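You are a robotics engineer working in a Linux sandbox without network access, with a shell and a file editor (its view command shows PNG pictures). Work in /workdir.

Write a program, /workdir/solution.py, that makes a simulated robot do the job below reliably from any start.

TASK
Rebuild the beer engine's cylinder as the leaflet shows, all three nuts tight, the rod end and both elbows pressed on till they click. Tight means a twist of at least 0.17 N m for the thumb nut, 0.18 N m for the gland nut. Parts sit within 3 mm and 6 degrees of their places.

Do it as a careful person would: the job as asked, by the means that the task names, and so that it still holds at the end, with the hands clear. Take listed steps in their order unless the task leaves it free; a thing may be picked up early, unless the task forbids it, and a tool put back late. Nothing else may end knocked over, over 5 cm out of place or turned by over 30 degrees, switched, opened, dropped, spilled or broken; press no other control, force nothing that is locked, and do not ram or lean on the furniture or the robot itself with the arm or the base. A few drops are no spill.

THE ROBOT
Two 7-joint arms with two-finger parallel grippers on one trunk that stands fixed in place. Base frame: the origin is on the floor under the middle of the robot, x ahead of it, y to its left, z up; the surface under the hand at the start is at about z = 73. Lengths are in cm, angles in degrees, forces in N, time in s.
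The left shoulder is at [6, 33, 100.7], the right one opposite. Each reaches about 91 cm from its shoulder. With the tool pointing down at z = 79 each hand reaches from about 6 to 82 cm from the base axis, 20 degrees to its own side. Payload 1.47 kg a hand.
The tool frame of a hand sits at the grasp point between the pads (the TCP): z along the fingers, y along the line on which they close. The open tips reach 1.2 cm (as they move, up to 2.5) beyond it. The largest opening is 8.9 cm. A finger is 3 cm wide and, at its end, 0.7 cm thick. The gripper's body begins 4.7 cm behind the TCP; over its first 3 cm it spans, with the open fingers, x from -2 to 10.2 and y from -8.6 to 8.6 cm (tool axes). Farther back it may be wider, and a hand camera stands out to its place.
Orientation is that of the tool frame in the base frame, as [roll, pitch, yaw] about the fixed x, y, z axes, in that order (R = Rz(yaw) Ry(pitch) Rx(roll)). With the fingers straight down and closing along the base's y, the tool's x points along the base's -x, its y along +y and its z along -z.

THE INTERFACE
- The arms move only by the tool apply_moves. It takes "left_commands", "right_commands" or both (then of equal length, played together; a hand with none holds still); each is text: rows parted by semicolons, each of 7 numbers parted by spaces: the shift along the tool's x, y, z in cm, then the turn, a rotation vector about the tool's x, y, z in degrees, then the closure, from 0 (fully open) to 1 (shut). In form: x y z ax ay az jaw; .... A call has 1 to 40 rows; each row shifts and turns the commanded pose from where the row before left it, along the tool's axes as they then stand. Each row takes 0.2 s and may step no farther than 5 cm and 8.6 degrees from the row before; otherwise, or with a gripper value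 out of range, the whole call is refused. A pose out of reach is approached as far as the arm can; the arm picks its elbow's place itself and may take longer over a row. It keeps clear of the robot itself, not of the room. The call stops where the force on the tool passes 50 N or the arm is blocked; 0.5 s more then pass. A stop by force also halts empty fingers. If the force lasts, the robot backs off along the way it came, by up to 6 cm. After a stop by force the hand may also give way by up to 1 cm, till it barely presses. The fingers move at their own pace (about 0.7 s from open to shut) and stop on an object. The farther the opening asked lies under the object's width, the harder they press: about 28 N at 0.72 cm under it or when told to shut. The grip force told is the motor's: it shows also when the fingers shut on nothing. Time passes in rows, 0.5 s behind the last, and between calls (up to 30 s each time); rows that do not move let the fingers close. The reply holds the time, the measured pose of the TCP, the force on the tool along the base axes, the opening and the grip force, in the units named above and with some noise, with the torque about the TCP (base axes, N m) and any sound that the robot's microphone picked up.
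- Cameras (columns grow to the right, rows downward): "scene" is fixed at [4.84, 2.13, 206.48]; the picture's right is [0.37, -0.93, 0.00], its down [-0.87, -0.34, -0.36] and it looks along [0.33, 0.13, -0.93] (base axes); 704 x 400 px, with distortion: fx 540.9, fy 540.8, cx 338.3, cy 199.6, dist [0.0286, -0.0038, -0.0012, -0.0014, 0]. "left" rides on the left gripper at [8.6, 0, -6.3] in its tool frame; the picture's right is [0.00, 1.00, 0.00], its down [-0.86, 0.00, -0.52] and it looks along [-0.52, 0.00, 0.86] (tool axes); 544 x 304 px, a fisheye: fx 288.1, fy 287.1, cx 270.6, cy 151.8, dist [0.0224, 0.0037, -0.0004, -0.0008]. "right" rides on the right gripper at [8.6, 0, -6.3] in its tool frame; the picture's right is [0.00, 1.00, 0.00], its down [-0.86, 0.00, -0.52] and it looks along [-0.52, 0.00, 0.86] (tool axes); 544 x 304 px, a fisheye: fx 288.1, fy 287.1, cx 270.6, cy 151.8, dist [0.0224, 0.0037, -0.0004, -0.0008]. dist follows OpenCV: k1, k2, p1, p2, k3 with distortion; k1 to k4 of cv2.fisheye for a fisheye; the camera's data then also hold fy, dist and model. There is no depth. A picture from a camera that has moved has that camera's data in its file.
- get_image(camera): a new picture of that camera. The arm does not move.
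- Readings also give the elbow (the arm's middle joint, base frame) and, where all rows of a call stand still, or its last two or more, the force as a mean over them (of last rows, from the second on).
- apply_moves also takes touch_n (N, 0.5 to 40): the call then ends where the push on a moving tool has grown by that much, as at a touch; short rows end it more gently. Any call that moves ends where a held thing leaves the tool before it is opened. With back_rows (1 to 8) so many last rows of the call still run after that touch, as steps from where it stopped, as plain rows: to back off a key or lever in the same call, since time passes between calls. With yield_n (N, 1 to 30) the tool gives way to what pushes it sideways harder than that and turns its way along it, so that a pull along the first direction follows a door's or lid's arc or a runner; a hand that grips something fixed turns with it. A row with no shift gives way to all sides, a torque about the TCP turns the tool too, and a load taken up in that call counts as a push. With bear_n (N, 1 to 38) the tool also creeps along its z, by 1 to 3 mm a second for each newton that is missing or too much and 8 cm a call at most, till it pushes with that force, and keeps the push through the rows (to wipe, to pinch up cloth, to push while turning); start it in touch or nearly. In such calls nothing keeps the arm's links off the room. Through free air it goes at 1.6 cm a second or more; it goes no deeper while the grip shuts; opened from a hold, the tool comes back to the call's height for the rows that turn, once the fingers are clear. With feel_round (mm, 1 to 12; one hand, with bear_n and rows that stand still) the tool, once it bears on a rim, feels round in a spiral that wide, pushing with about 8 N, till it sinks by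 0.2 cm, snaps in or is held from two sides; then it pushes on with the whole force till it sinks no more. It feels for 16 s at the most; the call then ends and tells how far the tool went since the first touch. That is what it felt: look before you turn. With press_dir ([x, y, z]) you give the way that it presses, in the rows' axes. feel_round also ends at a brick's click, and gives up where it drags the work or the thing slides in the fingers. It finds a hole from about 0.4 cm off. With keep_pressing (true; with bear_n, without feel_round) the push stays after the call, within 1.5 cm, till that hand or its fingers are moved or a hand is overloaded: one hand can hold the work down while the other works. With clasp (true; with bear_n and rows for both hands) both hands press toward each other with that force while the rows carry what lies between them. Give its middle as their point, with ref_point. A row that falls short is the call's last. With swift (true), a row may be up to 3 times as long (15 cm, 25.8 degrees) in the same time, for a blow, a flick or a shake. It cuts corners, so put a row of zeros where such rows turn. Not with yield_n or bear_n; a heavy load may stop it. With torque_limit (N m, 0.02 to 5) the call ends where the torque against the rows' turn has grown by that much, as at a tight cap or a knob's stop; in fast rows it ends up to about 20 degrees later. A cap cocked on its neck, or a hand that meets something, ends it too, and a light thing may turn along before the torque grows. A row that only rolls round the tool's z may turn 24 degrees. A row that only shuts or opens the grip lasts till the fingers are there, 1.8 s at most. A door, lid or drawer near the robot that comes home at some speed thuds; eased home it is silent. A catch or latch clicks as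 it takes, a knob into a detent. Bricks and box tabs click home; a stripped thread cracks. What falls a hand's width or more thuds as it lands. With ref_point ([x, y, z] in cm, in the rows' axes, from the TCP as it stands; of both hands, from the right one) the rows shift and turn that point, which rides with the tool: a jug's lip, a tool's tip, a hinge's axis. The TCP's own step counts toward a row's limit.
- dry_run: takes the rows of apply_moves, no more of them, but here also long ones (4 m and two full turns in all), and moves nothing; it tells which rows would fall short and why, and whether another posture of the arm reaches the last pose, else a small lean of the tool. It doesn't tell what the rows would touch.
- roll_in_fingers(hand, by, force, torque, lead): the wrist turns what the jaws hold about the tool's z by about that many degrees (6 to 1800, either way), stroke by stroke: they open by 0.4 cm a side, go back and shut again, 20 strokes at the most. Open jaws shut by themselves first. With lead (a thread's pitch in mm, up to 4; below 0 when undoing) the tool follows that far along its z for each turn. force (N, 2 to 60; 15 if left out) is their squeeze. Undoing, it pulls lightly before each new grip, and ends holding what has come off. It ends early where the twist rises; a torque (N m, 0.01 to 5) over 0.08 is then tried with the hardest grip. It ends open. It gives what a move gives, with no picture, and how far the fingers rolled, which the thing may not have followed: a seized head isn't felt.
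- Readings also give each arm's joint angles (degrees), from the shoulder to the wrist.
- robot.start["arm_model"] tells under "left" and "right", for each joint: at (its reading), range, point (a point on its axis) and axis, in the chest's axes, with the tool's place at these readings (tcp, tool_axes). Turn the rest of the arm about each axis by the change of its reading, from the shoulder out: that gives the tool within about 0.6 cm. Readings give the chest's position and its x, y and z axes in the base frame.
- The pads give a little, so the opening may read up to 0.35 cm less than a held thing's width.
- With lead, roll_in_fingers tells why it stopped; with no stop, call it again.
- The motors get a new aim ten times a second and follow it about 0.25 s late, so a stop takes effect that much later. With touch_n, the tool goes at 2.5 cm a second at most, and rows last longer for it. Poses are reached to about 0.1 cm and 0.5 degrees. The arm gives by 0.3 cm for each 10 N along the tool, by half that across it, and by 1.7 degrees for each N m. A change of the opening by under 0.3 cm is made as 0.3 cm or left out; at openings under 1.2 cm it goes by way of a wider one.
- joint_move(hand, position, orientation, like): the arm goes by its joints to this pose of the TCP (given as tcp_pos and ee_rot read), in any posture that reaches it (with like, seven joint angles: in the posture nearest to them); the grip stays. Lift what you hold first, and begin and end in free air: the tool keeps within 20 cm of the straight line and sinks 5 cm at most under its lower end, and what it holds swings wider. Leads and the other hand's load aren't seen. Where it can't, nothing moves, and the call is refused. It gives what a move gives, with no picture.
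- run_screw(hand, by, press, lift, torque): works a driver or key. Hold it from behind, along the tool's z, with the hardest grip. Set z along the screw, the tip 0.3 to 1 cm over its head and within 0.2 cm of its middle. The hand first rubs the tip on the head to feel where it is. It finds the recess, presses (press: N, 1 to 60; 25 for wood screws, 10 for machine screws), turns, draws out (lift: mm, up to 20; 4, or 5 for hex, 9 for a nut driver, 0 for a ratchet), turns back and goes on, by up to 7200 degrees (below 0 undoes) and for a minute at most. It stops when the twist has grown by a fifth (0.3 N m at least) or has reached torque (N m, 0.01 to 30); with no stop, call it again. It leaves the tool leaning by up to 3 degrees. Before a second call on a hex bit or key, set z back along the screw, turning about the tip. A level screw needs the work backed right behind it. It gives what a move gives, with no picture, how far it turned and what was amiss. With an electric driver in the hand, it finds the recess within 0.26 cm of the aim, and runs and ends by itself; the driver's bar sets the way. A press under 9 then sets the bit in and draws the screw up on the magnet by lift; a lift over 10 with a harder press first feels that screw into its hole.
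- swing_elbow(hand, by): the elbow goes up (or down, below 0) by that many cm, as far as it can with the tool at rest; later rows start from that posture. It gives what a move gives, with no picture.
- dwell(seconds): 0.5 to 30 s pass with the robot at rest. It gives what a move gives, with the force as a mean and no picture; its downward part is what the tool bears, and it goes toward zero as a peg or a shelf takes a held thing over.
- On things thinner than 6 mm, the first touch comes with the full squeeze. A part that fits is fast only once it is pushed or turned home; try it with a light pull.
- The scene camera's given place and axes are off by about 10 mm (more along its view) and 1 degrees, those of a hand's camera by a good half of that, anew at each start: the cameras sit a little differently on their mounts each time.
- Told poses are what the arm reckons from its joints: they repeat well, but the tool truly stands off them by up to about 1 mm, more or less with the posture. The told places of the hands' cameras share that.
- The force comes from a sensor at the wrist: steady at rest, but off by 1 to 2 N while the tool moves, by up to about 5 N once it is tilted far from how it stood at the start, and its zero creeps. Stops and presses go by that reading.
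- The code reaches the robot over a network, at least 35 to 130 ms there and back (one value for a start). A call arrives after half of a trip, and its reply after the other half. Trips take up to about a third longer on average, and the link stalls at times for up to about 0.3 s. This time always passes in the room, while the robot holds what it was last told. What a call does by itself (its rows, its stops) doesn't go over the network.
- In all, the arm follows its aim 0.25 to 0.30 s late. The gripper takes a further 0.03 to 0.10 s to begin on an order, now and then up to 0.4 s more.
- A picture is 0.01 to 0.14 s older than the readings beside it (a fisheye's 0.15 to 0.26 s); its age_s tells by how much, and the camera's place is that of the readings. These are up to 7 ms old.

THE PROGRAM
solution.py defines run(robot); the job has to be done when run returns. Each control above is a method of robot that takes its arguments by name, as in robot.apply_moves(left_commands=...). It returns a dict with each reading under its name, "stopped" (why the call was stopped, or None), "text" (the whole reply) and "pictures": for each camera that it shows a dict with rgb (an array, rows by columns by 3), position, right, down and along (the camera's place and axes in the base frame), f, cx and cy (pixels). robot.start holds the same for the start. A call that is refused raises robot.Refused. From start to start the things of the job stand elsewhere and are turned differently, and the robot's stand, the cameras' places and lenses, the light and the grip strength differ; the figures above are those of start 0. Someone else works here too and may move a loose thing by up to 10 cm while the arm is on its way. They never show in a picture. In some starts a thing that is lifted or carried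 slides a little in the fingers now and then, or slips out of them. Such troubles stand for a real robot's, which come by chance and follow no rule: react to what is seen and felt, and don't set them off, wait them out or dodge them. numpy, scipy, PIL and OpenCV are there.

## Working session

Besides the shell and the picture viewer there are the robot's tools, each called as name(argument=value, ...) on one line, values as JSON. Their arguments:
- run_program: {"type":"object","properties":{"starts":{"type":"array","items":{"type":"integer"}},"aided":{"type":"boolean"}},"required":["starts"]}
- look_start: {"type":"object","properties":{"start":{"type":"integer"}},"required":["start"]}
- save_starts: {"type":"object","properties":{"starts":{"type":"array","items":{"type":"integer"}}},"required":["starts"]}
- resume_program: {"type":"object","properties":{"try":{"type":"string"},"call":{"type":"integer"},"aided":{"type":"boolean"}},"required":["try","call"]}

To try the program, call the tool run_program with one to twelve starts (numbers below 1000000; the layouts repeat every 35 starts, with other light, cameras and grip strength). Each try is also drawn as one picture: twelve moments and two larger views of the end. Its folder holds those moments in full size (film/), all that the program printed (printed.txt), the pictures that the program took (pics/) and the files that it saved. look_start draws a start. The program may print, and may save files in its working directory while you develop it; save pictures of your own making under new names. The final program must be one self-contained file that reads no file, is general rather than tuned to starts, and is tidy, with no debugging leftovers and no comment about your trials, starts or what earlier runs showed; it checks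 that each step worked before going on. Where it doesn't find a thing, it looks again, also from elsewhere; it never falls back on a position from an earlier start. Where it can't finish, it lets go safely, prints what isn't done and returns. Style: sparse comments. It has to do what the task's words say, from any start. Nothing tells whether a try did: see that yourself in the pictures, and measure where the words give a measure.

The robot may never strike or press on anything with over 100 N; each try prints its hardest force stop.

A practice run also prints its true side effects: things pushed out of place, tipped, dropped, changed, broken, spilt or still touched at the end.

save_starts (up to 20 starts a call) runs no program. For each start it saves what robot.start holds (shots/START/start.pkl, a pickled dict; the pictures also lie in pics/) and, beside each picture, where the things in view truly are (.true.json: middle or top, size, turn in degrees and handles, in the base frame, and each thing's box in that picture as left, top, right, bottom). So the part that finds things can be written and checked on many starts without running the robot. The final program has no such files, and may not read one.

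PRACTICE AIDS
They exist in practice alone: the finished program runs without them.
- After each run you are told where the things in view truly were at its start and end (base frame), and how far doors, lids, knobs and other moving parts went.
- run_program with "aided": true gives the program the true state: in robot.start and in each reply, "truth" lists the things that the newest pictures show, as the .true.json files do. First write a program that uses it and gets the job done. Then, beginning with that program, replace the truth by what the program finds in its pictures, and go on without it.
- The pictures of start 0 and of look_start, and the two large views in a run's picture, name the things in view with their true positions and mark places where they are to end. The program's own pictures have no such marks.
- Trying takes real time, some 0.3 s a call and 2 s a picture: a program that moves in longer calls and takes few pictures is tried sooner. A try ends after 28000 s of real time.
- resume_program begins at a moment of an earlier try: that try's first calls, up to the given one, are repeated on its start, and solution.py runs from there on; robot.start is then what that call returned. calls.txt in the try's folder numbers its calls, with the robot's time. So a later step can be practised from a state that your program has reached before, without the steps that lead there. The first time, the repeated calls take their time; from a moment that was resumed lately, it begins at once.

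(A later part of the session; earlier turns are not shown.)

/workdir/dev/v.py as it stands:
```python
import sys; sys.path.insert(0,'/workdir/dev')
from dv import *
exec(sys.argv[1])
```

```bash
cd /workdir && cat src/f_find.py dev/m2.py dev/logger.py dev/build.sh
```

```text
# ---------------------------------------------------------------- finding things

def tones(shot):
    """Red over green, blue over green and brightness, as logarithms and relative to the bench."""
    if not hasattr(shot, "tones"):
        L = np.log(shot.smooth + 12)
        u, v, g = L[..., 0] - L[..., 1], L[..., 2] - L[..., 1], L[..., 1]
        bench = (u < 0.04) & (u > -0.3) & (v < -0.17) & (v > -0.55) & (g > 3.8)
        if bench.sum() < 500:
            bench = np.ones_like(bench)
        for _ in range(2):
            middle = [np.median(a[bench]) for a in (u, v, g)]
            bench = (abs(u - middle[0]) < 0.08) & (abs(v - middle[1]) < 0.12) & (g > 3.8) | (bench & (bench.sum() < 500))
        shot.tones = np.dstack([u - middle[0], v - middle[1], g - middle[2]]).astype(np.float32)
    return shot.tones


def glassy(shot):
    """The picture with its faint bluish tinges brought out."""
    u, v, g = np.moveaxis(tones(shot), -1, 0)
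    image = np.dstack([500 * v, 300 * (v - u), 220 * g])
    return np.maximum(image + 100 - cv2.GaussianBlur(image, (0, 0), 8), 0)


def ramp(x, low, high):
    return np.clip((x - low) / (high - low), 0, 1)


def foreign(t):
    """Near 1 where the tones are not the bench's, lit or shaded."""
    u, v, g = np.moveaxis(t, -1, 0)
    shade = ramp(-g, 0.1, 1.0)
    return np.max([ramp(u - 0.1 * shade, 0.05, 0.13), ramp(v - 0.1 * shade, 0.09, 0.2), ramp(-v, 0.2, 0.35)], axis=0)


def tint(t, colour):
    """Near 1 where the tones are those of the colour."""
    u, v, g = np.moveaxis(t, -1, 0)
    plain = ramp(u + v, 0.08, 0.2) * ramp(-abs(u - 0.1), -0.2, -0.12) * ramp(-v, -0.45, -0.33)
    return {
        "purple": lambda: ramp(u, 0.08, 0.25) * ramp(v, 0.22, 0.42),
        "blue": lambda: ramp(v - u, 0.2, 0.6) * ramp(-u, -0.08, 0.03),
        "red": lambda: ramp(u, 0.2, 0.55) * ramp(v + 0.18 * u, -0.08, 0.04) * ramp(-v, -0.35, -0.2),
        "orange": lambda: ramp(u, 0.12, 0.3) * ramp(-v - 0.1 * u, -0.02, 0.08) * ramp(u + v, -0.1, 0.05),
        "yellow": lambda: ramp(-v, 0.1, 0.35) * ramp(-v - u, -0.05, 0.1),
        "brass": lambda: np.maximum(tint(t, "yellow"), 0.8 * tint(t, "white")),
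        "white": lambda: plain * ramp(g, -0.45, -0.05),
        "black": lambda: plain * ramp(-g, 0, 0.4),
        "steel": lambda: plain,
        "glass": lambda: ramp(v - u, 0, 0.1) * ramp(-v, -0.35, -0.2) * ramp(-g, -0.15, 0.05),
        "bench": lambda: ramp(-u, -0.1, -0.05) * ramp(-abs(v), -0.2, -0.1) * ramp(g, -1.6, -1.2),
    }[colour]()


LOOKS = {
    "top end": ("white", 1.3), "piston": ("white", 2.2), "inlet elbow": ("blue", 0.9), "outlet elbow": ("red", 0.9),
    "rod seal": ("purple", 0.8), "piston flap": ("orange", 0.7), "barrel seal": ("black", 0.5),
    "thumb nut": ("black", 1.3), "gland nut": ("brass", 1.8), "inlet valve": ("yellow", 1.7),
    "rod end": ("steel", 0.9), "barrel": ("glass", 4),
}


class Plan:
    """A level grid of places, in the axes of the given frame."""

    def __init__(self, origin, xs, ys, cell):
        self.origin, self.cell = origin, cell
        X, Y = np.meshgrid(np.arange(*xs, cell), np.arange(*ys, cell), indexing="ij")
        self.P = carry(origin, np.stack([X, Y, 0 * X], -1))

    def view(self, shot, image, height):
        uv = shot.pixel(self.P + height * UP)
        return sample(image, uv), shot.sees(uv).astype(np.float32)

    def blend(self, shots, colour, height, farthest=70):
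        """How much of the colour the shots agree on at that height, and where they see anything."""
        total, weights = 0, 0
        for s in shots:
            values, seen = self.view(s, colour(tones(s)) if callable(colour) else tint(tones(s), colour), height)
            far = np.linalg.norm(self.P - s.place()[:3, 3], axis=-1)
            weight = seen * (far < farthest) * (30 / np.maximum(far, 25)) ** 3
            total, weights = total + values * weight, weights + weight
        return (total / (weights + 1e-6)).astype(np.float32), (weights > 0).astype(np.float32)

    def patch(self, reach):
        ticks = np.arange(-int(reach / self.cell), int(reach / self.cell) + 1) * self.cell
        return np.meshgrid(ticks, ticks, indexing="ij")


def mean_under(values, seen, mask):
    mask = (mask / mask.sum()).astype(np.float32)
    cover = cv2.filter2D(seen, -1, mask, borderType=cv2.BORDER_CONSTANT)
    return cv2.filter2D(values * seen, -1, mask, borderType=cv2.BORDER_CONSTANT) / np.maximum(cover, 1e-3), cover


def peaks(score, count, spacing):
    score, found = score.copy(), []
    for _ in range(count):
        i, j = np.unravel_index(score.argmax(), score.shape)
        found.append((float(score[i, j]), i, j))
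        score[max(i - spacing, 0):i + spacing + 1, max(j - spacing, 0):j + spacing + 1] = -9
    return found


def level_fit(shots, solids, pose, spread=(2, 2, 0.05, 5), reaches=(5, 4, 3, 2, 2, 1.5), **how):
    """Fits place and yaw of a body that keeps its tilt."""
    def posed(x):
        return nudged(pose, np.r_[x[:3], 0, 0, x[3]])

    sights = [Sight(s, solids, lambda x, back=inv(s.place()): back @ posed(x), **how) for s in shots]
    fit = Fit(sights, np.zeros(4), spread, reaches)
    fit.pose = posed(fit.x)
    return fit


def spot_bottom_end(shots):
    """Rough pose of the bottom end: its plate and the wooden block before it stand out from the bench."""
    plan = Plan(shift(z=BENCH), (10, 110), (-90, 90), 0.6)
    views = [plan.view(s, foreign(tones(s)), 1.5) for s in shots]
    seen = sum(w for _, w in views)
    values = sum(v * w for v, w in views) / np.maximum(seen, 1)
    seen = np.minimum(seen, 1)
    X, Y = plan.patch(28)
    guesses = []
    for yaw in range(-90, 91, 6):
        x, y, _ = np.moveaxis(carry(spin(z=-yaw), np.stack([X, Y, 0 * X], -1)), -1, 0)
        plate = np.maximum(abs(x + 1.2) - 7.5, abs(y) - 7.9)
        block = np.maximum(abs(x + 20) - 2.25, abs(y) - 8)
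        terms = [(1, plate < -0.6), (-1, (plate > 1.2) & (plate < 3.5)), (0.6, block < -0.4), (-0.6, (block > 1) & (block < 3))]
        score = 0
        for weight, mask in terms:
            mean, cover = mean_under(values, seen, mask)
            score = score + weight * (0.5 + (mean - 0.5) * ramp(cover, 0.1, 0.6))
        top, i, j = peaks(score, 1, 1)[0]
        guesses.append((top, frame(plan.P[i, j]) @ spin(z=yaw)))
    guesses.sort(key=lambda g: -g[0])
    fits = [level_fit([s], BOTTOM_END, pose, (2, 2, 0.5, 5), (9, 8, 7, 6, 5, 4, 3, 2, 2, 1.5))
            for _, pose in guesses[:3] for s in shots]
    return max(fits, key=lambda f: f.share * min(f.count, 300))


def spot_leaflet(shots, base):
    """The leaflet is the wide white sheet that stands behind the bottom end."""
    plan = Plan(base, (0, 55), (-60, 50), 0.6)
    values, seen = plan.blend(shots, "white", 0.3, 90)
    X, Y = plan.patch(30)
    guesses = []
    for yaw in range(-30, 31, 3):
        x, y, _ = np.moveaxis(carry(spin(z=-yaw), np.stack([X, Y, 0 * X], -1)), -1, 0)
        sheet = (x > 0.3) & (x < 3) & (abs(y) < 21)
        before = (x > -3) & (x < -0.6) & (abs(y) < 21)
        beside = (abs(x) < 2.5) & (abs(y) > 23.5) & (abs(y) < 28)
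        white, cover = mean_under(values, seen, sheet)
        score = white * cover - mean_under(values, seen, before)[0] - 0.5 * mean_under(values, seen, beside)[0]
        top, i, j = peaks(score, 1, 1)[0]
        guesses.append((top, frame(plan.P[i, j], base[:3, :3]) @ spin(z=yaw) @ spin(y=LEAFLET_LEAN)))
    return level_fit(shots, LEAFLET, max(guesses, key=lambda g: g[0])[1], (2, 2, 0.05, 3), (14, 10, 8, 6, 4, 3, 2))


def rests(thing, step=15):
    """The ways in which a part can lie on the bench."""
    if thing.name.endswith("elbow"):
        turns = [spin(y=90) @ spin(z=side * 102) for side in (1, -1)]
    elif thing.name == "rod end":
        turns = [spin(y=97)]
    else:
        turns = [np.eye(4)]
    poses = []
    for T in turns:
        balls, middle = thing.balls(T), carry(T, thing.middle)
        T = shift(-middle[0], -middle[1], -(balls[:, 2] - balls[:, 3]).min()) @ T
        poses += [spin(z=yaw) @ T for yaw in range(0, 360, 360 if thing.round and abs(T[2, 2]) > 0.9 else step)]
    return poses


def free_fit(shots, thing, pose, spread=(0.3, 0.1, 3, 10), reaches=(4, 3, 2, 2, 1.5), screens=()):
    """Fits a part's pose; spread is that of its place, height, tilt and heading."""
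    middle = carry(pose, thing.middle)

    def posed(x):
        return frame(middle + x[:3], turn(x[3:])) @ frame(-middle) @ pose

    sights = [Sight(s, thing.solids, lambda x, back=inv(s.place()): back @ posed(x), screens, thing.name == "barrel")
              for s in shots]
    for s in sights if thing.name == "barrel" else ():
        s.image = glassy(s.shot)
    place, height, tilt, head = spread
    upright = thing.round and abs(pose[2, 2]) > 0.9
    fit = Fit(sights, np.zeros(6), (place, place, height, tilt, tilt, 0 if upright else head), reaches)
    fit.pose = posed(fit.x)
    return fit


def best_views(shots, P, count):
    """The nearest shots that show the points."""
    shots = [s for s in shots if s.sees(s.pixel(P)).mean() > 0.85]
    return sorted(shots, key=lambda s: norm(s.place()[:3, 3] - P.mean(0)))[:count]


def colour_match(shots, thing, pose):
    P = carry(pose, thing.core)
    shares = []
    for s in shots:
        uv = s.pixel(P)
        uv = uv[s.sees(uv)]
        if len(uv):
            shares.append(tint(sample(tones(s), uv[:, None]), LOOKS[thing.name][0]).mean())
    return float(np.mean(shares)) if shares else 0.0


def judged_fit(shots, thing, pose, spread, **how):
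    fit = free_fit(shots, thing, pose, spread, **how)
    fit.merit = fit.share * math.sqrt(0.1 + colour_match(shots, thing, fit.pose))
    return fit


def tumbled_fit(shots, thing, pose):
    """Tries a small part in every attitude near its place, for one that leans on something or has fallen over."""
    chance = np.random.default_rng(1)
    maps = [np.maximum(tint(tones(s), LOOKS[thing.name][0]), 0.6 * s.blind).astype(np.float32) for s in shots]
    middle = thing.core.mean(0)
    skin = thing.skin[::1 + len(thing.skin) // 70, :3] - middle
    R = Rotation.random(1500, random_state=1).as_matrix()
    p = carry(pose, middle) + chance.normal(0, 0.15, (1500, 3))
    for spread in (14, 9, 5, 0):
        P = p[:, None] + 0.94 * skin @ R.transpose(0, 2, 1)
        score = np.mean([sample(m, s.pixel(P)).mean(1) for s, m in zip(shots, maps)], 0)
        order = np.argsort(0.2 * np.maximum(BENCH - P[..., 2].min(1), 0) - score)
        keep = []
        for k in order[:400]:
            axes = [2] if thing.round else [0, 2]
            if len(keep) < 30 and all(abs(R[k][:, axes] - R[n][:, axes]).max() > 0.3 for n in keep):
                keep.append(k)
        best = [frame(p[k], R[k]) @ frame(-middle) for k in keep[:6]]
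        wobble = chance.normal(0, 1, (len(keep), 30, 6)) * spread * (np.arange(30) > 0)[:, None]
        R = Rotation.from_rotvec(wobble[..., :3].reshape(-1, 3), degrees=True).as_matrix() @ np.repeat(R[keep], 30, 0)
        p = np.repeat(p[keep], 30, 0) + 0.015 * wobble[..., 3:].reshape(-1, 3)
    return max((judged_fit(shots, thing, T, (0.3, 0.3, 12, 12)) for T in best), key=lambda f: f.merit)


def glass_map(shots, plan):
    """High where the barrel stands: it tinges what lies behind it blue, and its upper rim most of all."""
    def ridges(t):
        blue = np.ascontiguousarray(t[..., 1])
        return ramp(cv2.morphologyEx(blue, cv2.MORPH_TOPHAT, np.ones((11, 11), np.uint8)), 0.015, 0.08)

    r = np.hypot(*plan.patch(4.5))
    terms = [(2, ridges, 11.3, (r > 2.1) & (r < 2.65), (r > 2.9) & (r < 3.6))]
    terms += [(1, lambda t: tint(t, "glass"), height, r < 2.4, (r > 3.3) & (r < 4.4)) for height in (1.5, 6)]
    score = 0
    for weight, response, height, inside, around in terms:
        values, seen = plan.blend(shots, response, height)
        mean, cover = mean_under(values, seen, inside)
        score = score + weight * (mean - mean_under(values, seen, around)[0]) * (cover > 0.6)
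    return score / 3


def overlap(thing, pose, others):
    """How much of the part would lie inside the others."""
    P = carry(pose, thing.core)
    inside = np.zeros(len(P), bool)
    for other in others:
        if other.pose is not None and norm(other.centre - P.mean(0)) < 22:
            inside |= depth_in(other.solids, carry(inv(other.pose), P)) < 0.25
    return inside.mean()


def sighting(shots, plan, allowed, thing, others):
    """The best fit of a part anywhere on the plan: first by its colour and outline, then by its edges."""
    colour, height = LOOKS[thing.name]
    poses, scores = rests(thing), []
    if colour == "glass":
        scores.append(glass_map(shots, plan) * allowed)
    else:
        values, seen = plan.blend(shots, colour, height)
        X, Y = plan.patch(9 if thing.name == "top end" else 4.5)
        for T in poses:
            depth = depth_in(thing.solids, carry(inv(T), np.stack([X, Y, 0 * X + height - 0.15], -1)))
            inside, cover = mean_under(values, seen, depth < 0)
            around, _ = mean_under(values, seen, (depth > 0.35) & (depth < 1.0))
            scores.append((inside - around) * (cover > 0.6) * allowed)
    scores, fits, spots = np.array(scores), [], []
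    small = thing.skin[:, 2].max() < 4
    spread = (0.4, 0.25, 7, 12) if small else (0.5, 0.03, 0.3, 6)
    for top, i, j in peaks(scores.max(0), 25, int(1.5 / plan.cell)):
        if top < 0.06 or len(spots) > 4 or (spots and top < 0.55 * spots[0]):
            break
        i0, j0 = max(i - 3, 0), max(j - 3, 0)
        near = scores[:, i0:i + 4, j0:j + 4]
        for rank, k in enumerate(np.argsort(-near.max((1, 2)))[:4]):
            di, dj = np.unravel_index(near[k].argmax(), near[k].shape)
            pose = frame(plan.P[i0 + di, j0 + dj], plan.origin[:3, :3]) @ poses[k]
            views = best_views(shots, carry(pose, thing.core) * (1, 1, 0) + (BENCH + height) * UP, 5)
            if not views or overlap(thing, pose, others) > 0.45:
                break
            fit = judged_fit(views, thing, pose, spread, reaches=(5, 4, 3, 2, 2, 1.5))
            if overlap(thing, fit.pose, others) < 0.45:
                fits.append((fit, views))
                spots += [top] * (rank == 0)
        if fits and max(f.share for f, _ in fits) > 0.72:
            break
    if not fits:
        return None
    fit, views = max(fits, key=lambda f: f[0].merit)
    if small and fit.share < 0.62:
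        other = tumbled_fit(views, thing, fit.pose)
        return other if other.merit > fit.merit + 0.04 else fit
    return fit


def bench_top(shots, plan):
    """Which places of the plan lie on the bench."""
    values, seen = plan.blend(shots, "bench", 0, 90)
    green = cv2.morphologyEx((values > 0.6).astype(np.uint8), cv2.MORPH_OPEN, np.ones((15, 15), np.uint8))
    _, labels, stats, _ = cv2.connectedComponentsWithStats(green)
    hull = cv2.convexHull(cv2.findNonZero((labels == 1 + stats[1:, cv2.CC_STAT_AREA].argmax()).astype(np.uint8)))
    return cv2.fillConvexPoly(np.zeros_like(green), hull, 1)


def run(robot):
    cell = Job(robot)
    cell.done = 0
    if STATE:
        load_state(cell, STATE)
        if cell.done == 0:
            cell.done = 12
            for p in cell.parts:
                p.loose = apart(p.pose, cell.base.pose) > 6
    else:
        cell.survey()
        cell.clear_the_way()
        save_state(cell, "00")
    for name, step in cell.steps()[cell.done:]:
        note("#", step.__name__)
        cell.do(name, step)
        cell.done += 1
        save_state(cell, "%02d" % cell.done)
    for hand in cell.hands:
        hand.park()
    print("all done", cell.clicks)


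class Logged:
    def __init__(self, robot):
        self._r, self.start, self.Refused, self.log = robot, robot.start, robot.Refused, [("start", {}, robot.start)]

    def __getattr__(self, name):
        def call(**k):
            try:
                r = getattr(self._r, name)(**k)
            except self.Refused as e:
                self.log.append((name, k, str(e)))
                raise
            keep = dict(r)
            if name != "get_image":
                keep.pop("pictures", None)
            self.log.append((name, k, keep))
            if r.get("truth"):
                DEV["last"] = r["truth"]
            odd = [l for l in r["text"].split("\n") if not l.startswith(("left_", "right_", "time", "chest", "left joints", "right joints")) and l.strip()]
            if name != "get_image" and odd:
                note("  ~", " | ".join(odd).replace("the force on the tool changed by as much as was asked; the commanded pose now lies on the row's line, as far along as the tool got", "TOUCH").replace("the torque grew by the amount asked; the commanded pose is now the measured one", "TORQUE").replace(" (left hand)", "").replace(" (right hand)", "").replace("apply_moves ", "")[:300])
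            return r
        return call


DEV = {"truth": {}, "fits": [], "notes": [], "base": 0}
VERBOSE = True


def note(*a):
    import io
    f = io.StringIO()
    print(f"[{DEV['base'] + len(DEV['robot'].log) - 1}]", *a, file=f)
    open("notes.txt", "a").write(f.getvalue())


def _wrap(cls, name, after):
    old = getattr(cls, name)

    def new(self, *a, **k):
        r = old(self, *a, **k)
        after(self, r, *a, **k)
        return r
    setattr(cls, name, new)


_Fit_init = Fit.__init__


def _fit_init(self, sights, *a, **k):
    _Fit_init(self, sights, *a, **k)
    import sys
    f = sys._getframe(1)
    names = []
    while f and len(names) < 6:
        names.append(f.f_code.co_name)
        f = f.f_back
    if not {"sighting", "calibrate", "spot_bottom_end", "survey", "tumbled_fit"} & set(names):
        tag = [n for n in names if n not in ("free_fit", "judged_fit", "level_fit", "new", "<genexpr>", "<listcomp>")][0]
        for s in sights:
            if len(s.P):
                DEV["fits"].append((DEV["base"] + len(DEV["robot"].log) - 1, tag, getattr(s.shot, "call", 0),
                                    s.shot.lens(carry(s.relative(self.x), s.P)).astype(np.float32), self.share))
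        note("  fit", tag, self.x.round(2), "n", self.count, "share %.2f" % self.share)


Fit.__init__ = _fit_init
_wrap(Hand, "shoot", lambda self, r: setattr(r, "call", DEV["base"] + len(DEV["robot"].log) - 1))


def save_state(cell, tag):
    import pickle
    n = DEV["base"] + len(DEV["robot"].log) - 1
    keep = {k: v for k, v in cell.__dict__.items() if k not in ("robot", "reply")}
    robot, reply = cell.robot, cell.reply
    cell.robot = cell.reply = None
    state = {"n": n, "model": robot.start["arm_model"], "hands": [{k: v for k, v in h.__dict__.items() if k not in ("cell", "chain", "held")} for h in cell.hands],
             "things": [{k: v for k, v in t.__dict__.items() if k not in ("solids", "skin", "core", "middle")} for t in cell.things],
             "workers": [h.name for h in cell.workers], "floor": cell.floor, "top": np.packbits(cell.top), "origin": cell.plan.origin,
             "extra": {k: v for k, v in keep.items() if k in ("done", "clicks")}}
    cell.robot, cell.reply = robot, reply
    pickle.dump(state, open(f"state_{tag}.pkl", "wb"))
    note("== state", tag)


def load_state(cell, blob):
    import pickle, base64, zlib
    state = pickle.loads(zlib.decompress(base64.b64decode(blob)))
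    DEV["base"] = state["n"]
    for h, d in zip(cell.hands, state["hands"]):
        h.__dict__.update(d)
        if "aim" not in d: h.aim = h.pose
    for t, d in zip(cell.things, state["things"]):
        t.__dict__.update(d)
    cell.workers = [h for h in cell.hands if h.name in state["workers"]]
    cell.floor = state["floor"]
    cell.plan = Plan(state["origin"], (-36, 34), (-42, 58), 0.2)
    cell.top = np.unpackbits(state["top"])[:cell.plan.P[..., 0].size].reshape(cell.plan.P.shape[:2])
    cell.__dict__.update(state["extra"])


_run = run


def run(robot):
    import pickle, time, traceback
    np.set_printoptions(precision=2, suppress=True, linewidth=170)
    r = DEV["robot"] = Logged(robot)
    if STATE:
        import base64, zlib
        r.start = dict(r.start, arm_model=pickle.loads(zlib.decompress(base64.b64decode(STATE)))["model"])
        r.log[0] = ("start", {}, r.start)
    DEV["last"] = r.start.get("truth") or []
    t = time.time(); c = time.process_time()
    try:
        _run(r)
    except Exception:
        print("".join(traceback.format_exc().splitlines(True)[-7:]))
    finally:
        pickle.dump(r.log, open("log.pkl", "wb"))
        pickle.dump((DEV["base"], DEV["fits"]), open("fits.pkl", "wb"))
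        print("real %.0f cpu %.0f" % (time.time() - t, time.process_time() - c))


def true(name):
    return [(t["centre"], t["foot_top_z"], t["yaw"], t["tilt"], t["size"]) for t in DEV.get("last", []) if t["name"].endswith(name)]


def rel(cell, name, near=None):
    B = inv(cell.base.pose)
    if not true(name): return "unseen"
    t = min(true(name), key=lambda t: norm(np.array(t[0]) - near))
    p = carry(B, t[0])
    return "(%.1f,%.1f,%.1f-%.1f y%.0f t%.0f)" % (p[0], p[1], t[1][0] - 73, t[1][1] - 73, wrap(t[2] - heading(cell.base.pose[:3, 0])), t[3])


def _hold_error(hand):
    if hand.held is None or not true(hand.held.name): return ""
    c = carry(hand.pose @ hand.grip, hand.held.middle)
    t = min(true(hand.held.name), key=lambda t: norm(np.array(t[0]) - c))
    return f"err {(np.array(t[0]) - c).round(2)} tilt {t[3]:.0f}/{between((hand.pose @ hand.grip)[:3, 2], UP):.0f}"


_wrap(Handler, "next_move", lambda self, m, part, seat: note("move", part.name, m.hand.name, "p%.0f w%.1f s%.1f" % (m.grip.pitch, m.grip.width, m.score), "" if m.seat is seat else f"via {m.end[:3, 3].round(1)}"))
_wrap(Handler, "close_on", lambda self, r, hand, *a: note("close", r, hand.opening, hand.reading("grasp_force"), _hold_error(hand)))
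_wrap(Handler, "look_at_hold", lambda self, r, hand, *a: note("hold", _hold_error(hand)))
_wrap(Handler, "lower", lambda self, r, hand, *a: note("lower %.2f" % r, hand.push, _hold_error(hand)))
_wrap(Handler, "feel", lambda self, r, hand, *a: note("feel", hand.pose[:3, 3], hand.push, _hold_error(hand)))
_wrap(Handler, "seated", lambda self, r, hand, part, *a, **k: note("seated", part.name, rel(self, part.name, part.centre)))
_wrap(Winder, "wind", lambda self, r, most: note("wind", r, "%.0f twist %.2f" % (self.turned, self.twist()), _hold_error(self.hand)))
_wrap(Winder, "caught", lambda self, r: note("caught", r))
_press = Handler.press


def _traced(self, hand, home, *a, **k):
    n = len(DEV["robot"].log)
    r = _press(self, hand, home, *a, **k)
    rs = [x[2] for x in DEV["robot"].log[n:] if x[0] == "apply_moves"]
    note("press", r, " ".join("%.2f:%.0f" % (x[hand.name + "_tcp_pos"][2] - home, x[hand.name + "_wrist_force"][2] - hand.idle_force[2]) for x in rs), _hold_error(hand))
    return r


Handler.press = _traced
#!/bin/bash
# build.sh main.py [final | state.pkl]
cd /workdir
cat src/[a-y]_*.py $1 > solution.py
if [ "$2" != final ]; then
  cat dev/logger.py >> solution.py
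  python3 -c "
import sys,zlib,base64,pickle
f='$2'
print('STATE =',repr(base64.b64encode(zlib.compress(open(f,'rb').read())).decode() if f else None))
if f: print('resume at call',pickle.load(open(f,'rb'))['n'],file=sys.stderr)" >> solution.py
fi
python3 -m py_compile solution.py && wc -l solution.py
```

```bash
cd /workdir && cat dev/dv.py dev/off.py dev/offall.sh; ls runs/021_start35; tail -30 runs/021_start35/notes.txt; tail -5 runs/021_start35/calls.txt | cut -c1-400
```

```text
import sys,pickle,glob,os,json,time
def _load(files):
    src=''.join(open(f).read() for f in files)
    exec(compile(src,'<src>','exec'),globals())
_load(sorted(glob.glob('/workdir/src/[a-y]_*.py')))
np.set_printoptions(precision=3,suppress=True,linewidth=170)
def old_shot(d,n,mount,hand=None):
    c=pickle.load(open(f'/workdir/{d}/{n}.pkl','rb'))
    if hand is None: hand=min(HANDS,key=lambda h:norm(c[h+'_pose'][0]-c['position']))
    s=Shot(c,mount,frame(*c[hand+'_pose']),c[hand+'_open']); s.raw=c; s.name=n; return s
def draw(sights,x,sc=4,pad=12,box=None,dots=True):
    shot=sights[0].shot
    for s in sights: s.outline(x)
    uv=np.vstack([s.uv for s in sights])
    if box is None:
        lo=np.maximum(uv.min(0)-pad,0).astype(int); hi=np.minimum(uv.max(0)+pad,shot.size).astype(int)
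    else: lo,hi=np.array(box[:2]),np.array(box[2:])
    im=shot.rgb[lo[1]:hi[1],lo[0]:hi[0],::-1]
    if sc>20: sc=sc/max(im.shape[:2])
    im=cv2.resize(im,None,fx=sc,fy=sc,interpolation=cv2.INTER_CUBIC)
    if dots:
      for p in uv: cv2.circle(im,tuple(np.round(((p-lo+.5)*sc-.5)*16).astype(int)),16,(255,0,255),-1,cv2.LINE_AA,4)
    return np.ascontiguousarray(im[::-1,::-1]) if shot.fisheye else im
def tile(ims,width=1900,out='/tmp/m.png',labels=None):
    rows=[[]];w=0
    for i,im in enumerate(ims):
        im=np.ascontiguousarray(im)
        if labels: cv2.putText(im,str(labels[i]),(3,13),0,0.45,(0,0,0),3);cv2.putText(im,str(labels[i]),(3,13),0,0.45,(0,255,255),1)
        if w+im.shape[1]>width and rows[-1]: rows.append([]);w=0
        rows[-1].append(im);w+=im.shape[1]
    R=[]
    for r in rows:
        h=max(i.shape[0] for i in r); R.append(np.hstack([np.pad(i,((0,h-i.shape[0]),(0,2),(0,0))) for i in r]))
    W=max(r.shape[1] for r in R)
    cv2.imwrite(out,np.vstack([np.pad(r,((0,2),(0,W-r.shape[1]),(0,0))) for r in R]))
def measure(items,x0,spread,names,reaches=(5,4,3,2,2,1.5,1.5,1.5)):
    """items: (shot, solids(x), relative(x)); dimensions are parameters too."""
    class S(Sight):
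        def __init__(s,shot,f,rel,clear=False,masked=True): Sight.__init__(s,shot,None,rel,clear=clear,masked=masked); s.f=f
        def outline(s,x):
            s.solids=s.f(x); Sight.outline(s,x); s.x0=x.copy()
            s.eye=inv(s.relative(x))[:3,3]; s.step=max(0.08,3.0*norm(s.eye)/s.shot.focal[0])
            s.allP=np.vstack([q.edges(s.eye,s.step)[0] for q in s.solids])
            from scipy.spatial import cKDTree
            s.idx=cKDTree(s.allP).query(s.P)[1] if len(s.P) else np.zeros(0,int)
        def misses(s,x):
            P=np.vstack([q.edges(s.eye,s.step)[0] for q in s.f(x)])
            if len(P)!=len(s.allP):
                P2=np.vstack([q.edges(s.eye,s.step)[0] for q in s.f(2*s.x0-x)])
                P=2*s.allP-P2 if len(P2)==len(s.allP) else s.allP
            return ((s.shot.lens(carry(s.relative(x),P[s.idx]))-s.target)*s.normal).sum(1)
    ss=[S(*i) for i in items]
    f=Fit(ss,x0,spread,reaches)
    print(' '.join(f'{n}={v:.3f}({e:.3f})' for n,v,e in zip(names,f.x,f.error) if e>0)); print('share',np.round(f.shares,2))
    return f,ss
class Pm:
    def __init__(s,/,**k): s.names=list(k); s.x0=[v[0] for v in k.values()]; s.sp=[v[1] for v in k.values()]
    def __call__(s,x):
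        class O: pass
        o=O(); o.__dict__.update(zip(s.names,x)); return o

if os.path.exists('/tmp/m.png'): os.remove('/tmp/m.png')

def pose_of(r,h): return frame(r[h+'_tcp_pos'],Rotation.from_euler('xyz',r[h+'_ee_rot'],degrees=True).as_matrix())
def rundir(k):
    return sorted(glob.glob(f'/workdir/runs/*_start{k}'))[-1] if isinstance(k,int) else glob.glob(f'/workdir/runs/{k}*')[0]
def load_log(k): return pickle.load(open(rundir(k)+'/log.pkl','rb'))
def log_shots(log,mounts=None):
    mounts=mounts or {h:np.zeros(6) for h in HANDS+('scene',)}
    out=[];last=log[0][2]
    for i,(name,kw,r) in enumerate(log):
        if isinstance(r,dict) and 'left_tcp_pos' in r: last=r
        if name=='get_image':
            c=kw['camera']
            s=Shot(r['pictures'][c],mounts[c]) if c=='scene' else Shot(r['pictures'][c],mounts[c],pose_of(last,c),last[c+'_opening'])
            s.cam=c;s.call=i;s.truth=r.get('truth'); out.append(s)
    return out
def survey_data(k):
    f=f'/tmp/sv_{k}.pkl'
    log=pickle.load(open(sorted(glob.glob(f'/workdir/runs/*_start{k}'))[0]+'/log.pkl','rb'))
    if os.path.exists(f):
        mounts,base=pickle.load(open(f,'rb')); shots=log_shots(log,mounts)
    else:
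        shots=log_shots(log); base=pickle.load(open('/tmp/fix.pkl','rb'))[k%35]; base[2,3]=73
        mounts={'scene':np.zeros(6)}
        for h in HANDS:
            m=[s for s in shots if s.cam==h]
            if m: base=calibrate(m,base).pose; mounts[h]=m[0].mount
        pickle.dump((mounts,base),open(f,'wb')); shots=log_shots(log,mounts)
    st=log[0][2]; truth={}
    for r in [st]+[r for n,_,r in log if n=='get_image']:
        tr=r.get('truth') or []
        for t in (tr if isinstance(tr,list) else sum(tr.values(),[])): truth[(t['name'],tuple(t['centre']))]=t
    return [s for s in shots if s.cam!='scene'],base,[t for t in truth.values() if 'stopper' not in t['name']],[s for s in shots if s.cam=='scene']
def show_fits(k,lo=0,hi=10**9,sc=380,tags=None,plain=False):
    log=load_log(k); b,fits=pickle.load(open(rundir(k)+'/fits.pkl','rb')); ims=[];labs=[]
    for n,tag,call,uv,share in fits:
        if not lo<=n<=hi or (tags and tag not in tags) or call<=b: continue
        r=log[call-b][2]; rgb=list(r['pictures'].values())[0]['rgb']
        l=np.maximum(uv.min(0)-25,0).astype(int); h=np.minimum(uv.max(0)+25,(544,304)).astype(int)
        im=(255*(rgb[l[1]:h[1],l[0]:h[0],::-1]/255.)**0.75).astype(np.uint8); f=sc/max(im.shape[:2])
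        im=cv2.resize(im,None,fx=f,fy=f,interpolation=cv2.INTER_CUBIC)
        if not plain:
          for p in uv: cv2.circle(im,tuple(np.round(((p-l+.5)*f-.5)*16).astype(int)),14,(255,0,255),-1,cv2.LINE_AA,4)
        ims.append(im[::-1,::-1]); labs.append(f'{call} {tag} {share:.2f}')
    tile(ims,labels=labs)
def show_pics(k,calls=None,lo=0,hi=10**9,f=0.85):
    log=load_log(k); b,_=pickle.load(open(rundir(k)+'/fits.pkl','rb')); ims=[];labs=[]
    for i,(n,kw,r) in enumerate(log):
        if n=='get_image' and (i+b in calls if calls else lo<=i+b<=hi):
            im=(255*(list(r['pictures'].values())[0]['rgb'][...,::-1]/255.)**0.75).astype(np.uint8)
            im=cv2.resize(im,None,fx=f,fy=f,interpolation=cv2.INTER_CUBIC)
            ims.append(im if kw['camera']=='scene' else im[::-1,::-1]); labs.append(i+b)
    tile(ims,labels=labs)
def truths(k,name,lo=0,hi=10**9):
    log=load_log(k); b,_=pickle.load(open(rundir(k)+'/fits.pkl','rb')); last=None
    for i,(n,kw,r) in enumerate(log):
        if isinstance(r,dict) and lo<=i+b<=hi:
            t=[(t['centre'],t['yaw'],t['tilt']) for t in r.get('truth') or [] if t['name'].endswith(name)]
            if t and t!=last: print(i+b,n,t); last=t
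def calls(k,lo,hi,h='left'):
    log=load_log(k); b,_=pickle.load(open(rundir(k)+'/fits.pkl','rb'))
    for i,(n,kw,r) in enumerate(log):
        if not lo<=i+b<=hi: continue
        if n=='get_image': print(i+b,'pic',kw['camera']); continue
        if isinstance(r,str): print(i+b,n,'REFUSED',r); continue
        rows=(kw.get(h+'_commands') or '').split(';')
        print(i+b,n[:5],len(rows),{a:(round(v,2) if isinstance(v,float) else v) for a,v in kw.items() if 'commands' not in a} or '',np.round(r[h+'_tcp_pos'],2),np.round(r[h+'_ee_rot'],1),'op',r[h+'_opening'],r[h+'_grasp_force'],'F',r[h+'_wrist_force'],'M',r[h+'_moment'],'STOP' if r.get('stopped') else '')
def run_state(k):
    fs=glob.glob(rundir(k)+'/state_*.pkl') or glob.glob('/workdir/runs/009*/state_survey.pkl')
    return pickle.load(open(fs[0],'rb'))
def run_shots(k,st=None):
    st=st or run_state(k); log=load_log(k); b,_=pickle.load(open(rundir(k)+'/fits.pkl','rb'))
    m={h['name']:h['mount'] for h in st['hands']}; m['scene']=np.zeros(6)
    return {s.call+b:s for s in log_shots(log,m)}, {h['name']:h['base'] for h in st['hands']}
"""offline planning over all layouts: python3 dev/off.py lo hi"""
import sys; sys.path.insert(0,'/workdir/dev')
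from dv import *
FIX=pickle.load(open('/workdir/dev/keep/fix.pkl','rb'))
class R: pass
def layout(k):
    r=R(); r.start=pickle.load(open(f'/workdir/shots/{k}/start.pkl','rb'))
    c=Job(r); B=FIX[k].copy(); B[2,3]=73; c.base.pose=B; c.block.pose=B@shift(BLOCK_X)
    c.workers=[h for h in c.hands if apart(frame(h.chain.shoulder),B)<80]
    for h in c.hands: h.base=B
    T={}
    for cam in ('scene','left','right'):
        for t in json.load(open(f'/workdir/shots/{k}/pics/000_{cam}.true.json'))['things']: T[t['name'],tuple(t['centre'])]=t
    for t in T.values():
        n=t['name'].replace('cylinder ','')
        if n=='leaflet': c.leaflet.pose=frame((*t['centre'][:2],73))@spin(z=t['yaw']+90)@shift(-7.1)@spin(y=LEAFLET_LEAN); continue
        ps=[p for p in c.parts if p.name==n and p.pose is None]
        if not ps: continue
        p=ps[0]
        if n.endswith('elbow') or n=='rod end':
            rs=rests(p); rng=np.random.default_rng(k+int(os.environ.get('SEED',0))*100); best=None
            for i in rng.permutation(len(rs)):
                T0=frame((*t['centre'][:2],73+max(0,t['centre'][2]-73.8)*(n!='rod end')))@rs[i]
                d=min(0.02,min(depth_in(o.solids,carry(inv(o.pose),p.balls(T0)[:,:3])).min() for o in (c.base,c.block)))
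                if best is None or d>best[0]+.03: best=(d,T0)
            p.pose=best[1]
        else:
            Rz=spin(z=t['yaw']+90); m=carry(Rz,p.middle); p.pose=frame((t['centre'][0]-m[0],t['centre'][1]-m[1],t['foot_top_z'][0]))@Rz
    c.plan=Plan(B,(-36,34),(-42,58),0.2); L=carry(inv(B),c.plan.P); c.top=((L[...,0]>-25.5)&(L[...,1]>-31)).astype(np.uint8); c.floor=73
    return c
class Done(Exception): pass
def dry(c,k):
    out=[]
    def deliver(part,seat):
        for _ in range(4):
            t=time.time()
            try: m=c.next_move(part,seat)
            except Trouble as e: out.append('FAIL!'); part.pose=c.base.pose@seat.poses[0]; raise Done
            out.append(f"{m.hand.name[0]}{m.grip.pitch:.0f}"+(f"({m.score:.1f})" if m.score<2.5 else '')+('' if m.seat is seat else '>')+(f'[{time.time()-t:.0f}s]' if time.time()-t>8 else ''))
            part.pose=c.base.pose@m.end
            if m.seat is seat: raise Done
    c.deliver=deliver
    for p in c.parts:
        if p.pose is None: p.pose=c.base.pose@shift(-12,-12)@rests(p)[0]
    pre=[]
    def grasp(part,m): pre.append(f"{part.name}:{m.hand.name[0]}{m.grip.pitch:.0f}({m.score:.1f})"); part.pose=c.base.pose@m.end; return True
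    c.grasp=grasp; c.bring=c.let_go=lambda m:None
    t=time.time(); c.clear_the_way(); pre.append('%.0fs'%(time.time()-t))
    for name,step in c.steps():
        if name is None: continue
        ps=[p for p in c.parts if p.name==name and p.loose and p.pose is not None]
        out.append('|'+name.split()[0][:3])
        if not ps:
            p=[p for p in c.parts if p.name==name and p.loose][0]; p.pose=c.base.pose@shift(-12,-12)@rests(p)[0]; ps=[p]; out.append('?')
        try: step(ps[0])
        except Done: pass
        if name=='thumb nut': ps[0].pose=shift(z=-.55)@ps[0].pose
        if name=='gland nut': ps[0].pose=shift(z=-.5)@ps[0].pose
        ps[0].loose=False
    s=' '.join(out).replace(' |','|'); print(k,*pre,s if len(sys.argv)>2 else s[s.rindex('|inl'):],flush=True)
if __name__=='__main__':
    for k in eval(sys.argv[1]): dry(layout(k),k)
export OMP_NUM_THREADS=1 OPENBLAS_NUM_THREADS=1
timeout 550 python3 dev/off.py "range(0,35,2)" $1 > /tmp/o1.txt 2>&1 &
timeout 550 python3 dev/off.py "range(1,35,2)" $1 > /tmp/o2.txt 2>&1; wait; cat /tmp/o1.txt /tmp/o2.txt | sort -n
calls.txt
film
film.png
fits.pkl
log.pkl
notes.txt
pics
printed.txt
solution.py
state_13.pkl
[519] move inlet elbow right p-34 w1.8 s1.7 
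[522]   fit refit [ 0.02 -0.01 -0.    0.25  0.26 -7.91] n 95 share 0.82
[525] close True 1.81 21.0 err [ 0.   -0.04  0.  ] tilt 1/0
[528]   fit look_at_hold [-0.01  0.01 -0.01  0.07 -1.33] n 125 share 0.56
[528]   fit look_at_hold [-0.08  0.01  0.07  0.69 -2.06] n 126 share 0.57
[528] hold err [-0.01 -0.03 -0.09] tilt 1/0
[528]   fit look_at_seat [-0.06 -0.01  0.07  0.13] n 751 share 0.71
[533]   ~ stopped in row 13: TOUCH
[533] lower 0.22 [-0.06 -0.45  0.67] err [-0.04 -0.06 -0.04] tilt 1/0
[544]   ~ heard: snap
[558] press False 0.21:3 0.20:7 0.20:10 0.19:12 0.19:15 0.18:18 0.17:21 0.15:23 0.10:25 0.04:25 -0.19:26 -0.19:28 -0.19:30 -0.19:34 -0.20:36 -0.20:38 -0.20:42 -0.20:26 -0.20:15 -0.20:11 -0.19:8 -0.19:7 -0.19:4 -0.19:4 -0.19:3 err [-0.   -0.    0.27] tilt 0/1
[564]   fit look_at_seat [ 0.06  0.08 -0.02  0.01] n 575 share 0.54
[567]   ~ stopped in row 13: TOUCH
[585] press False 0.19:4 0.18:9 0.18:12 0.17:17 0.17:20 0.16:25 0.16:29 0.15:32 0.15:36 0.15:37 0.12:42 0.15:21 0.16:11 0.18:7 0.19:5 0.18:4 0.18:3 0.18:3 
[588]   fit look_at_seat [ 0.06  0.07 -0.02 -0.02] n 531 share 0.49
[588]   fit seated [ 0.01 -0.02 -0.1   0.86  0.22  0.43] n 42 share 1.00
[588] seated inlet elbow (-6.6,-0.0,2.1-5.4 y-89 t0)
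[588] == state 13
[588] # outlet_elbow
[588] move outlet elbow right p62 w3.3 s6.0 via [-20.1   6.    1.1]
[592]   fit refit [ 0.16 -0.01  0.01  1.43 -0.73  0.34] n 81 share 0.86
[597] close False 4.37 0.1 
[597] move outlet elbow right p62 w3.3 s5.9 via [-20.1   6.    1.1]
[600]   fit refit [-0.07 -0.   -0.    0.47 -0.69  4.11] n 82 share 0.20
[607] move outlet elbow right p62 w3.3 s6.0 via [-20.1   6.    1.1]
[611]   fit refit [ 0.22 -0.02  0.01  2.81  1.08 -0.35] n 87 share 0.80
[614] close True 3.29 27.4 err [-0.07 -0.05 -0.05] tilt 90/89
[616]   ~ right hand out of reach, approached as far as the arm can: row 16 (row 16: the arm would meet the other arm; short by 0.7 cm and 7.0 degrees)
[617]   ~ right hand out of reach, approached as far as the arm can: row 1 (row 1: the arm would meet the other arm; short by 0.9 cm and 4.0 degrees)
[618]   ~ right hand out of reach, approached as far as the arm can: row 1 (row 1: the arm would meet the other arm; short by 1.0 cm and 4.0 degrees)
614 1098.7 s apply_moves
615 1100.7 s apply_moves
616 1104.6 s apply_moves
617 1105.4 s apply_moves
618 1106.2 s apply_moves
```

View /workdir/start0/pics/000_scene.png

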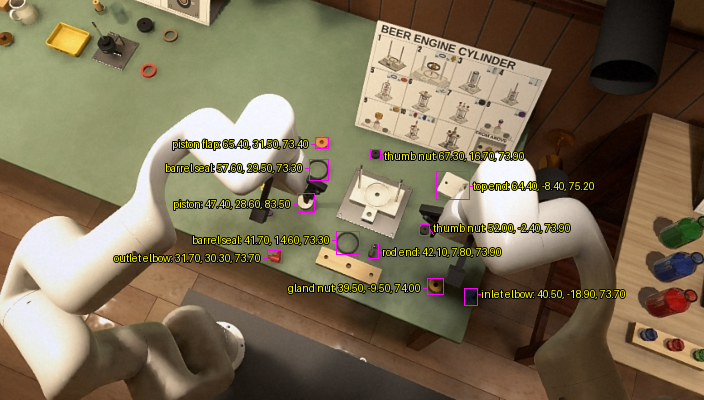

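```bash
cd /workdir && ls runs/021_start35/film && python3 dev/v.py "
log=load_log('021')
r=log[-1][2]
print(r['text'])
print(log[0][2]['arm_model'])
"
```

```text
00_759s.png
01_801s.png
02_801s.png
03_845s.png
04_894s.png
05_942s.png
06_942s.png
07_994s.png
08_1047s.png
09_1105s.png
10_1105s.png
11_1106s.png
time: 1106.2
left_tcp_pos: [30.03, 43.0, 109.99]
left_ee_rot: [-179.9, -0.1, -69.8]
left_wrist_force: [0.1, 0.4, -0.4]
left_moment: [-0.05, 0.0, 0.0]
left_opening: 0.0
left_grasp_force: 22.7
left_joint angles: [60.2, -68.8, -35.7, 126.1, -36.4, 113.4, -40.5]
left_elbow: [-4.09, 56.92, 115.3]
right_tcp_pos: [33.93, 20.19, 82.0]
right_ee_rot: [-171.2, -55.4, -26.1]
right_wrist_force: [-0.1, 0.6, -0.5]
right_moment: [-0.08, -0.09, -0.07]
right_opening: 3.29
right_grasp_force: 27.6
right_joint angles: [77.2, 42.4, 3.4, 92.7, -63.3, 71.3, 138.2]
right_elbow: [10.91, -9.9, 118.8]
right hand out of reach, approached as far as the arm can: row 1 (row 1: the arm would meet the other arm; short by 1.0 cm and 4.0 degrees)
right joints allow a turn about the tool's z of: [0.0, -310.0]
chest position: [0.0, 0.02, 100.7]
chest axes: [[1.0, 0.0, 0.0], [0.0, 1.0, 0.0], [0.0, 0.0, 1.0]]
{'left': {'at': [48.07, -36.83, -25.42, 118.08, -14.96, 95.94, -154.45], 'range': [[-175.0, 175.0], [-116.0, 118.0], [-175.0, 175.0], [-3.0, 181.0], [-175.0, 175.0], [-95.0, 178.0], [-175.0, 175.0]], 'point': [[6.0, 33.0, 0.0], [6.0, 33.0, 0.0], [-5.74, 46.07, 23.45], [-1.52, 44.75, 26.29], [29.37, 32.11, 37.2], [29.37, 32.11, 37.2], [36.19, 28.82, 27.48]], 'axis': [[0.0, 0.0, -1.0], [0.7439, 0.6683, 0.0], [0.4006, -0.4459, -0.8004], [0.4423, 0.8592, -0.2573], [-0.8966, 0.4313, -0.1009], [0.4336, 0.9011, -0.0005], [0.0026, -0.0007, 1.0]], 'slides': [False, False, False, False, False, False, False],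 'tcp': [36.16, 28.83, 12.5], 'tool_axes': [[-1.0, 0.0026, 0.0026], [0.0026, 1.0, 0.0007], [-0.0026, 0.0007, -1.0]]}, 'right': {'at': [26.04, 3.74, 9.34, 84.97, -0.6, 91.25, -144.61], 'range': [[-175.0, 175.0], [-116.0, 118.0], [-175.0, 175.0], [-3.0, 181.0], [-175.0, 175.0], [-95.0, 178.0], [-175.0, 175.0]], 'point': [[6.0, -33.0, 0.0], [6.0, -33.0, 0.0], [7.72, -32.16, 29.24], [11.99, -29.13, 28.9], [39.82, -9.49, 37.45], [39.82, -9.49, 37.45], [46.03, -5.08, 27.76]], 'axis': [[0.0, 0.0, 1.0], [-0.439, 0.8985, 0.0], [0.0586, 0.0286, 0.9979], [-0.5787, 0.8155, 0.0106], [0.8154, 0.5784, 0.0234], [-0.5785, 0.8157, 0.0001], [0.0012, 0.001, -1.0]], 'slides': [False, False, False, False, False, False, False], 'tcp': [46.04, -5.07, 12.78], 'tool_axes': [[-1.0, 0.0008, -0.0012], [0.0008, 1.0, 0.001], [0.0012, 0.001, -1.0]]}}
```

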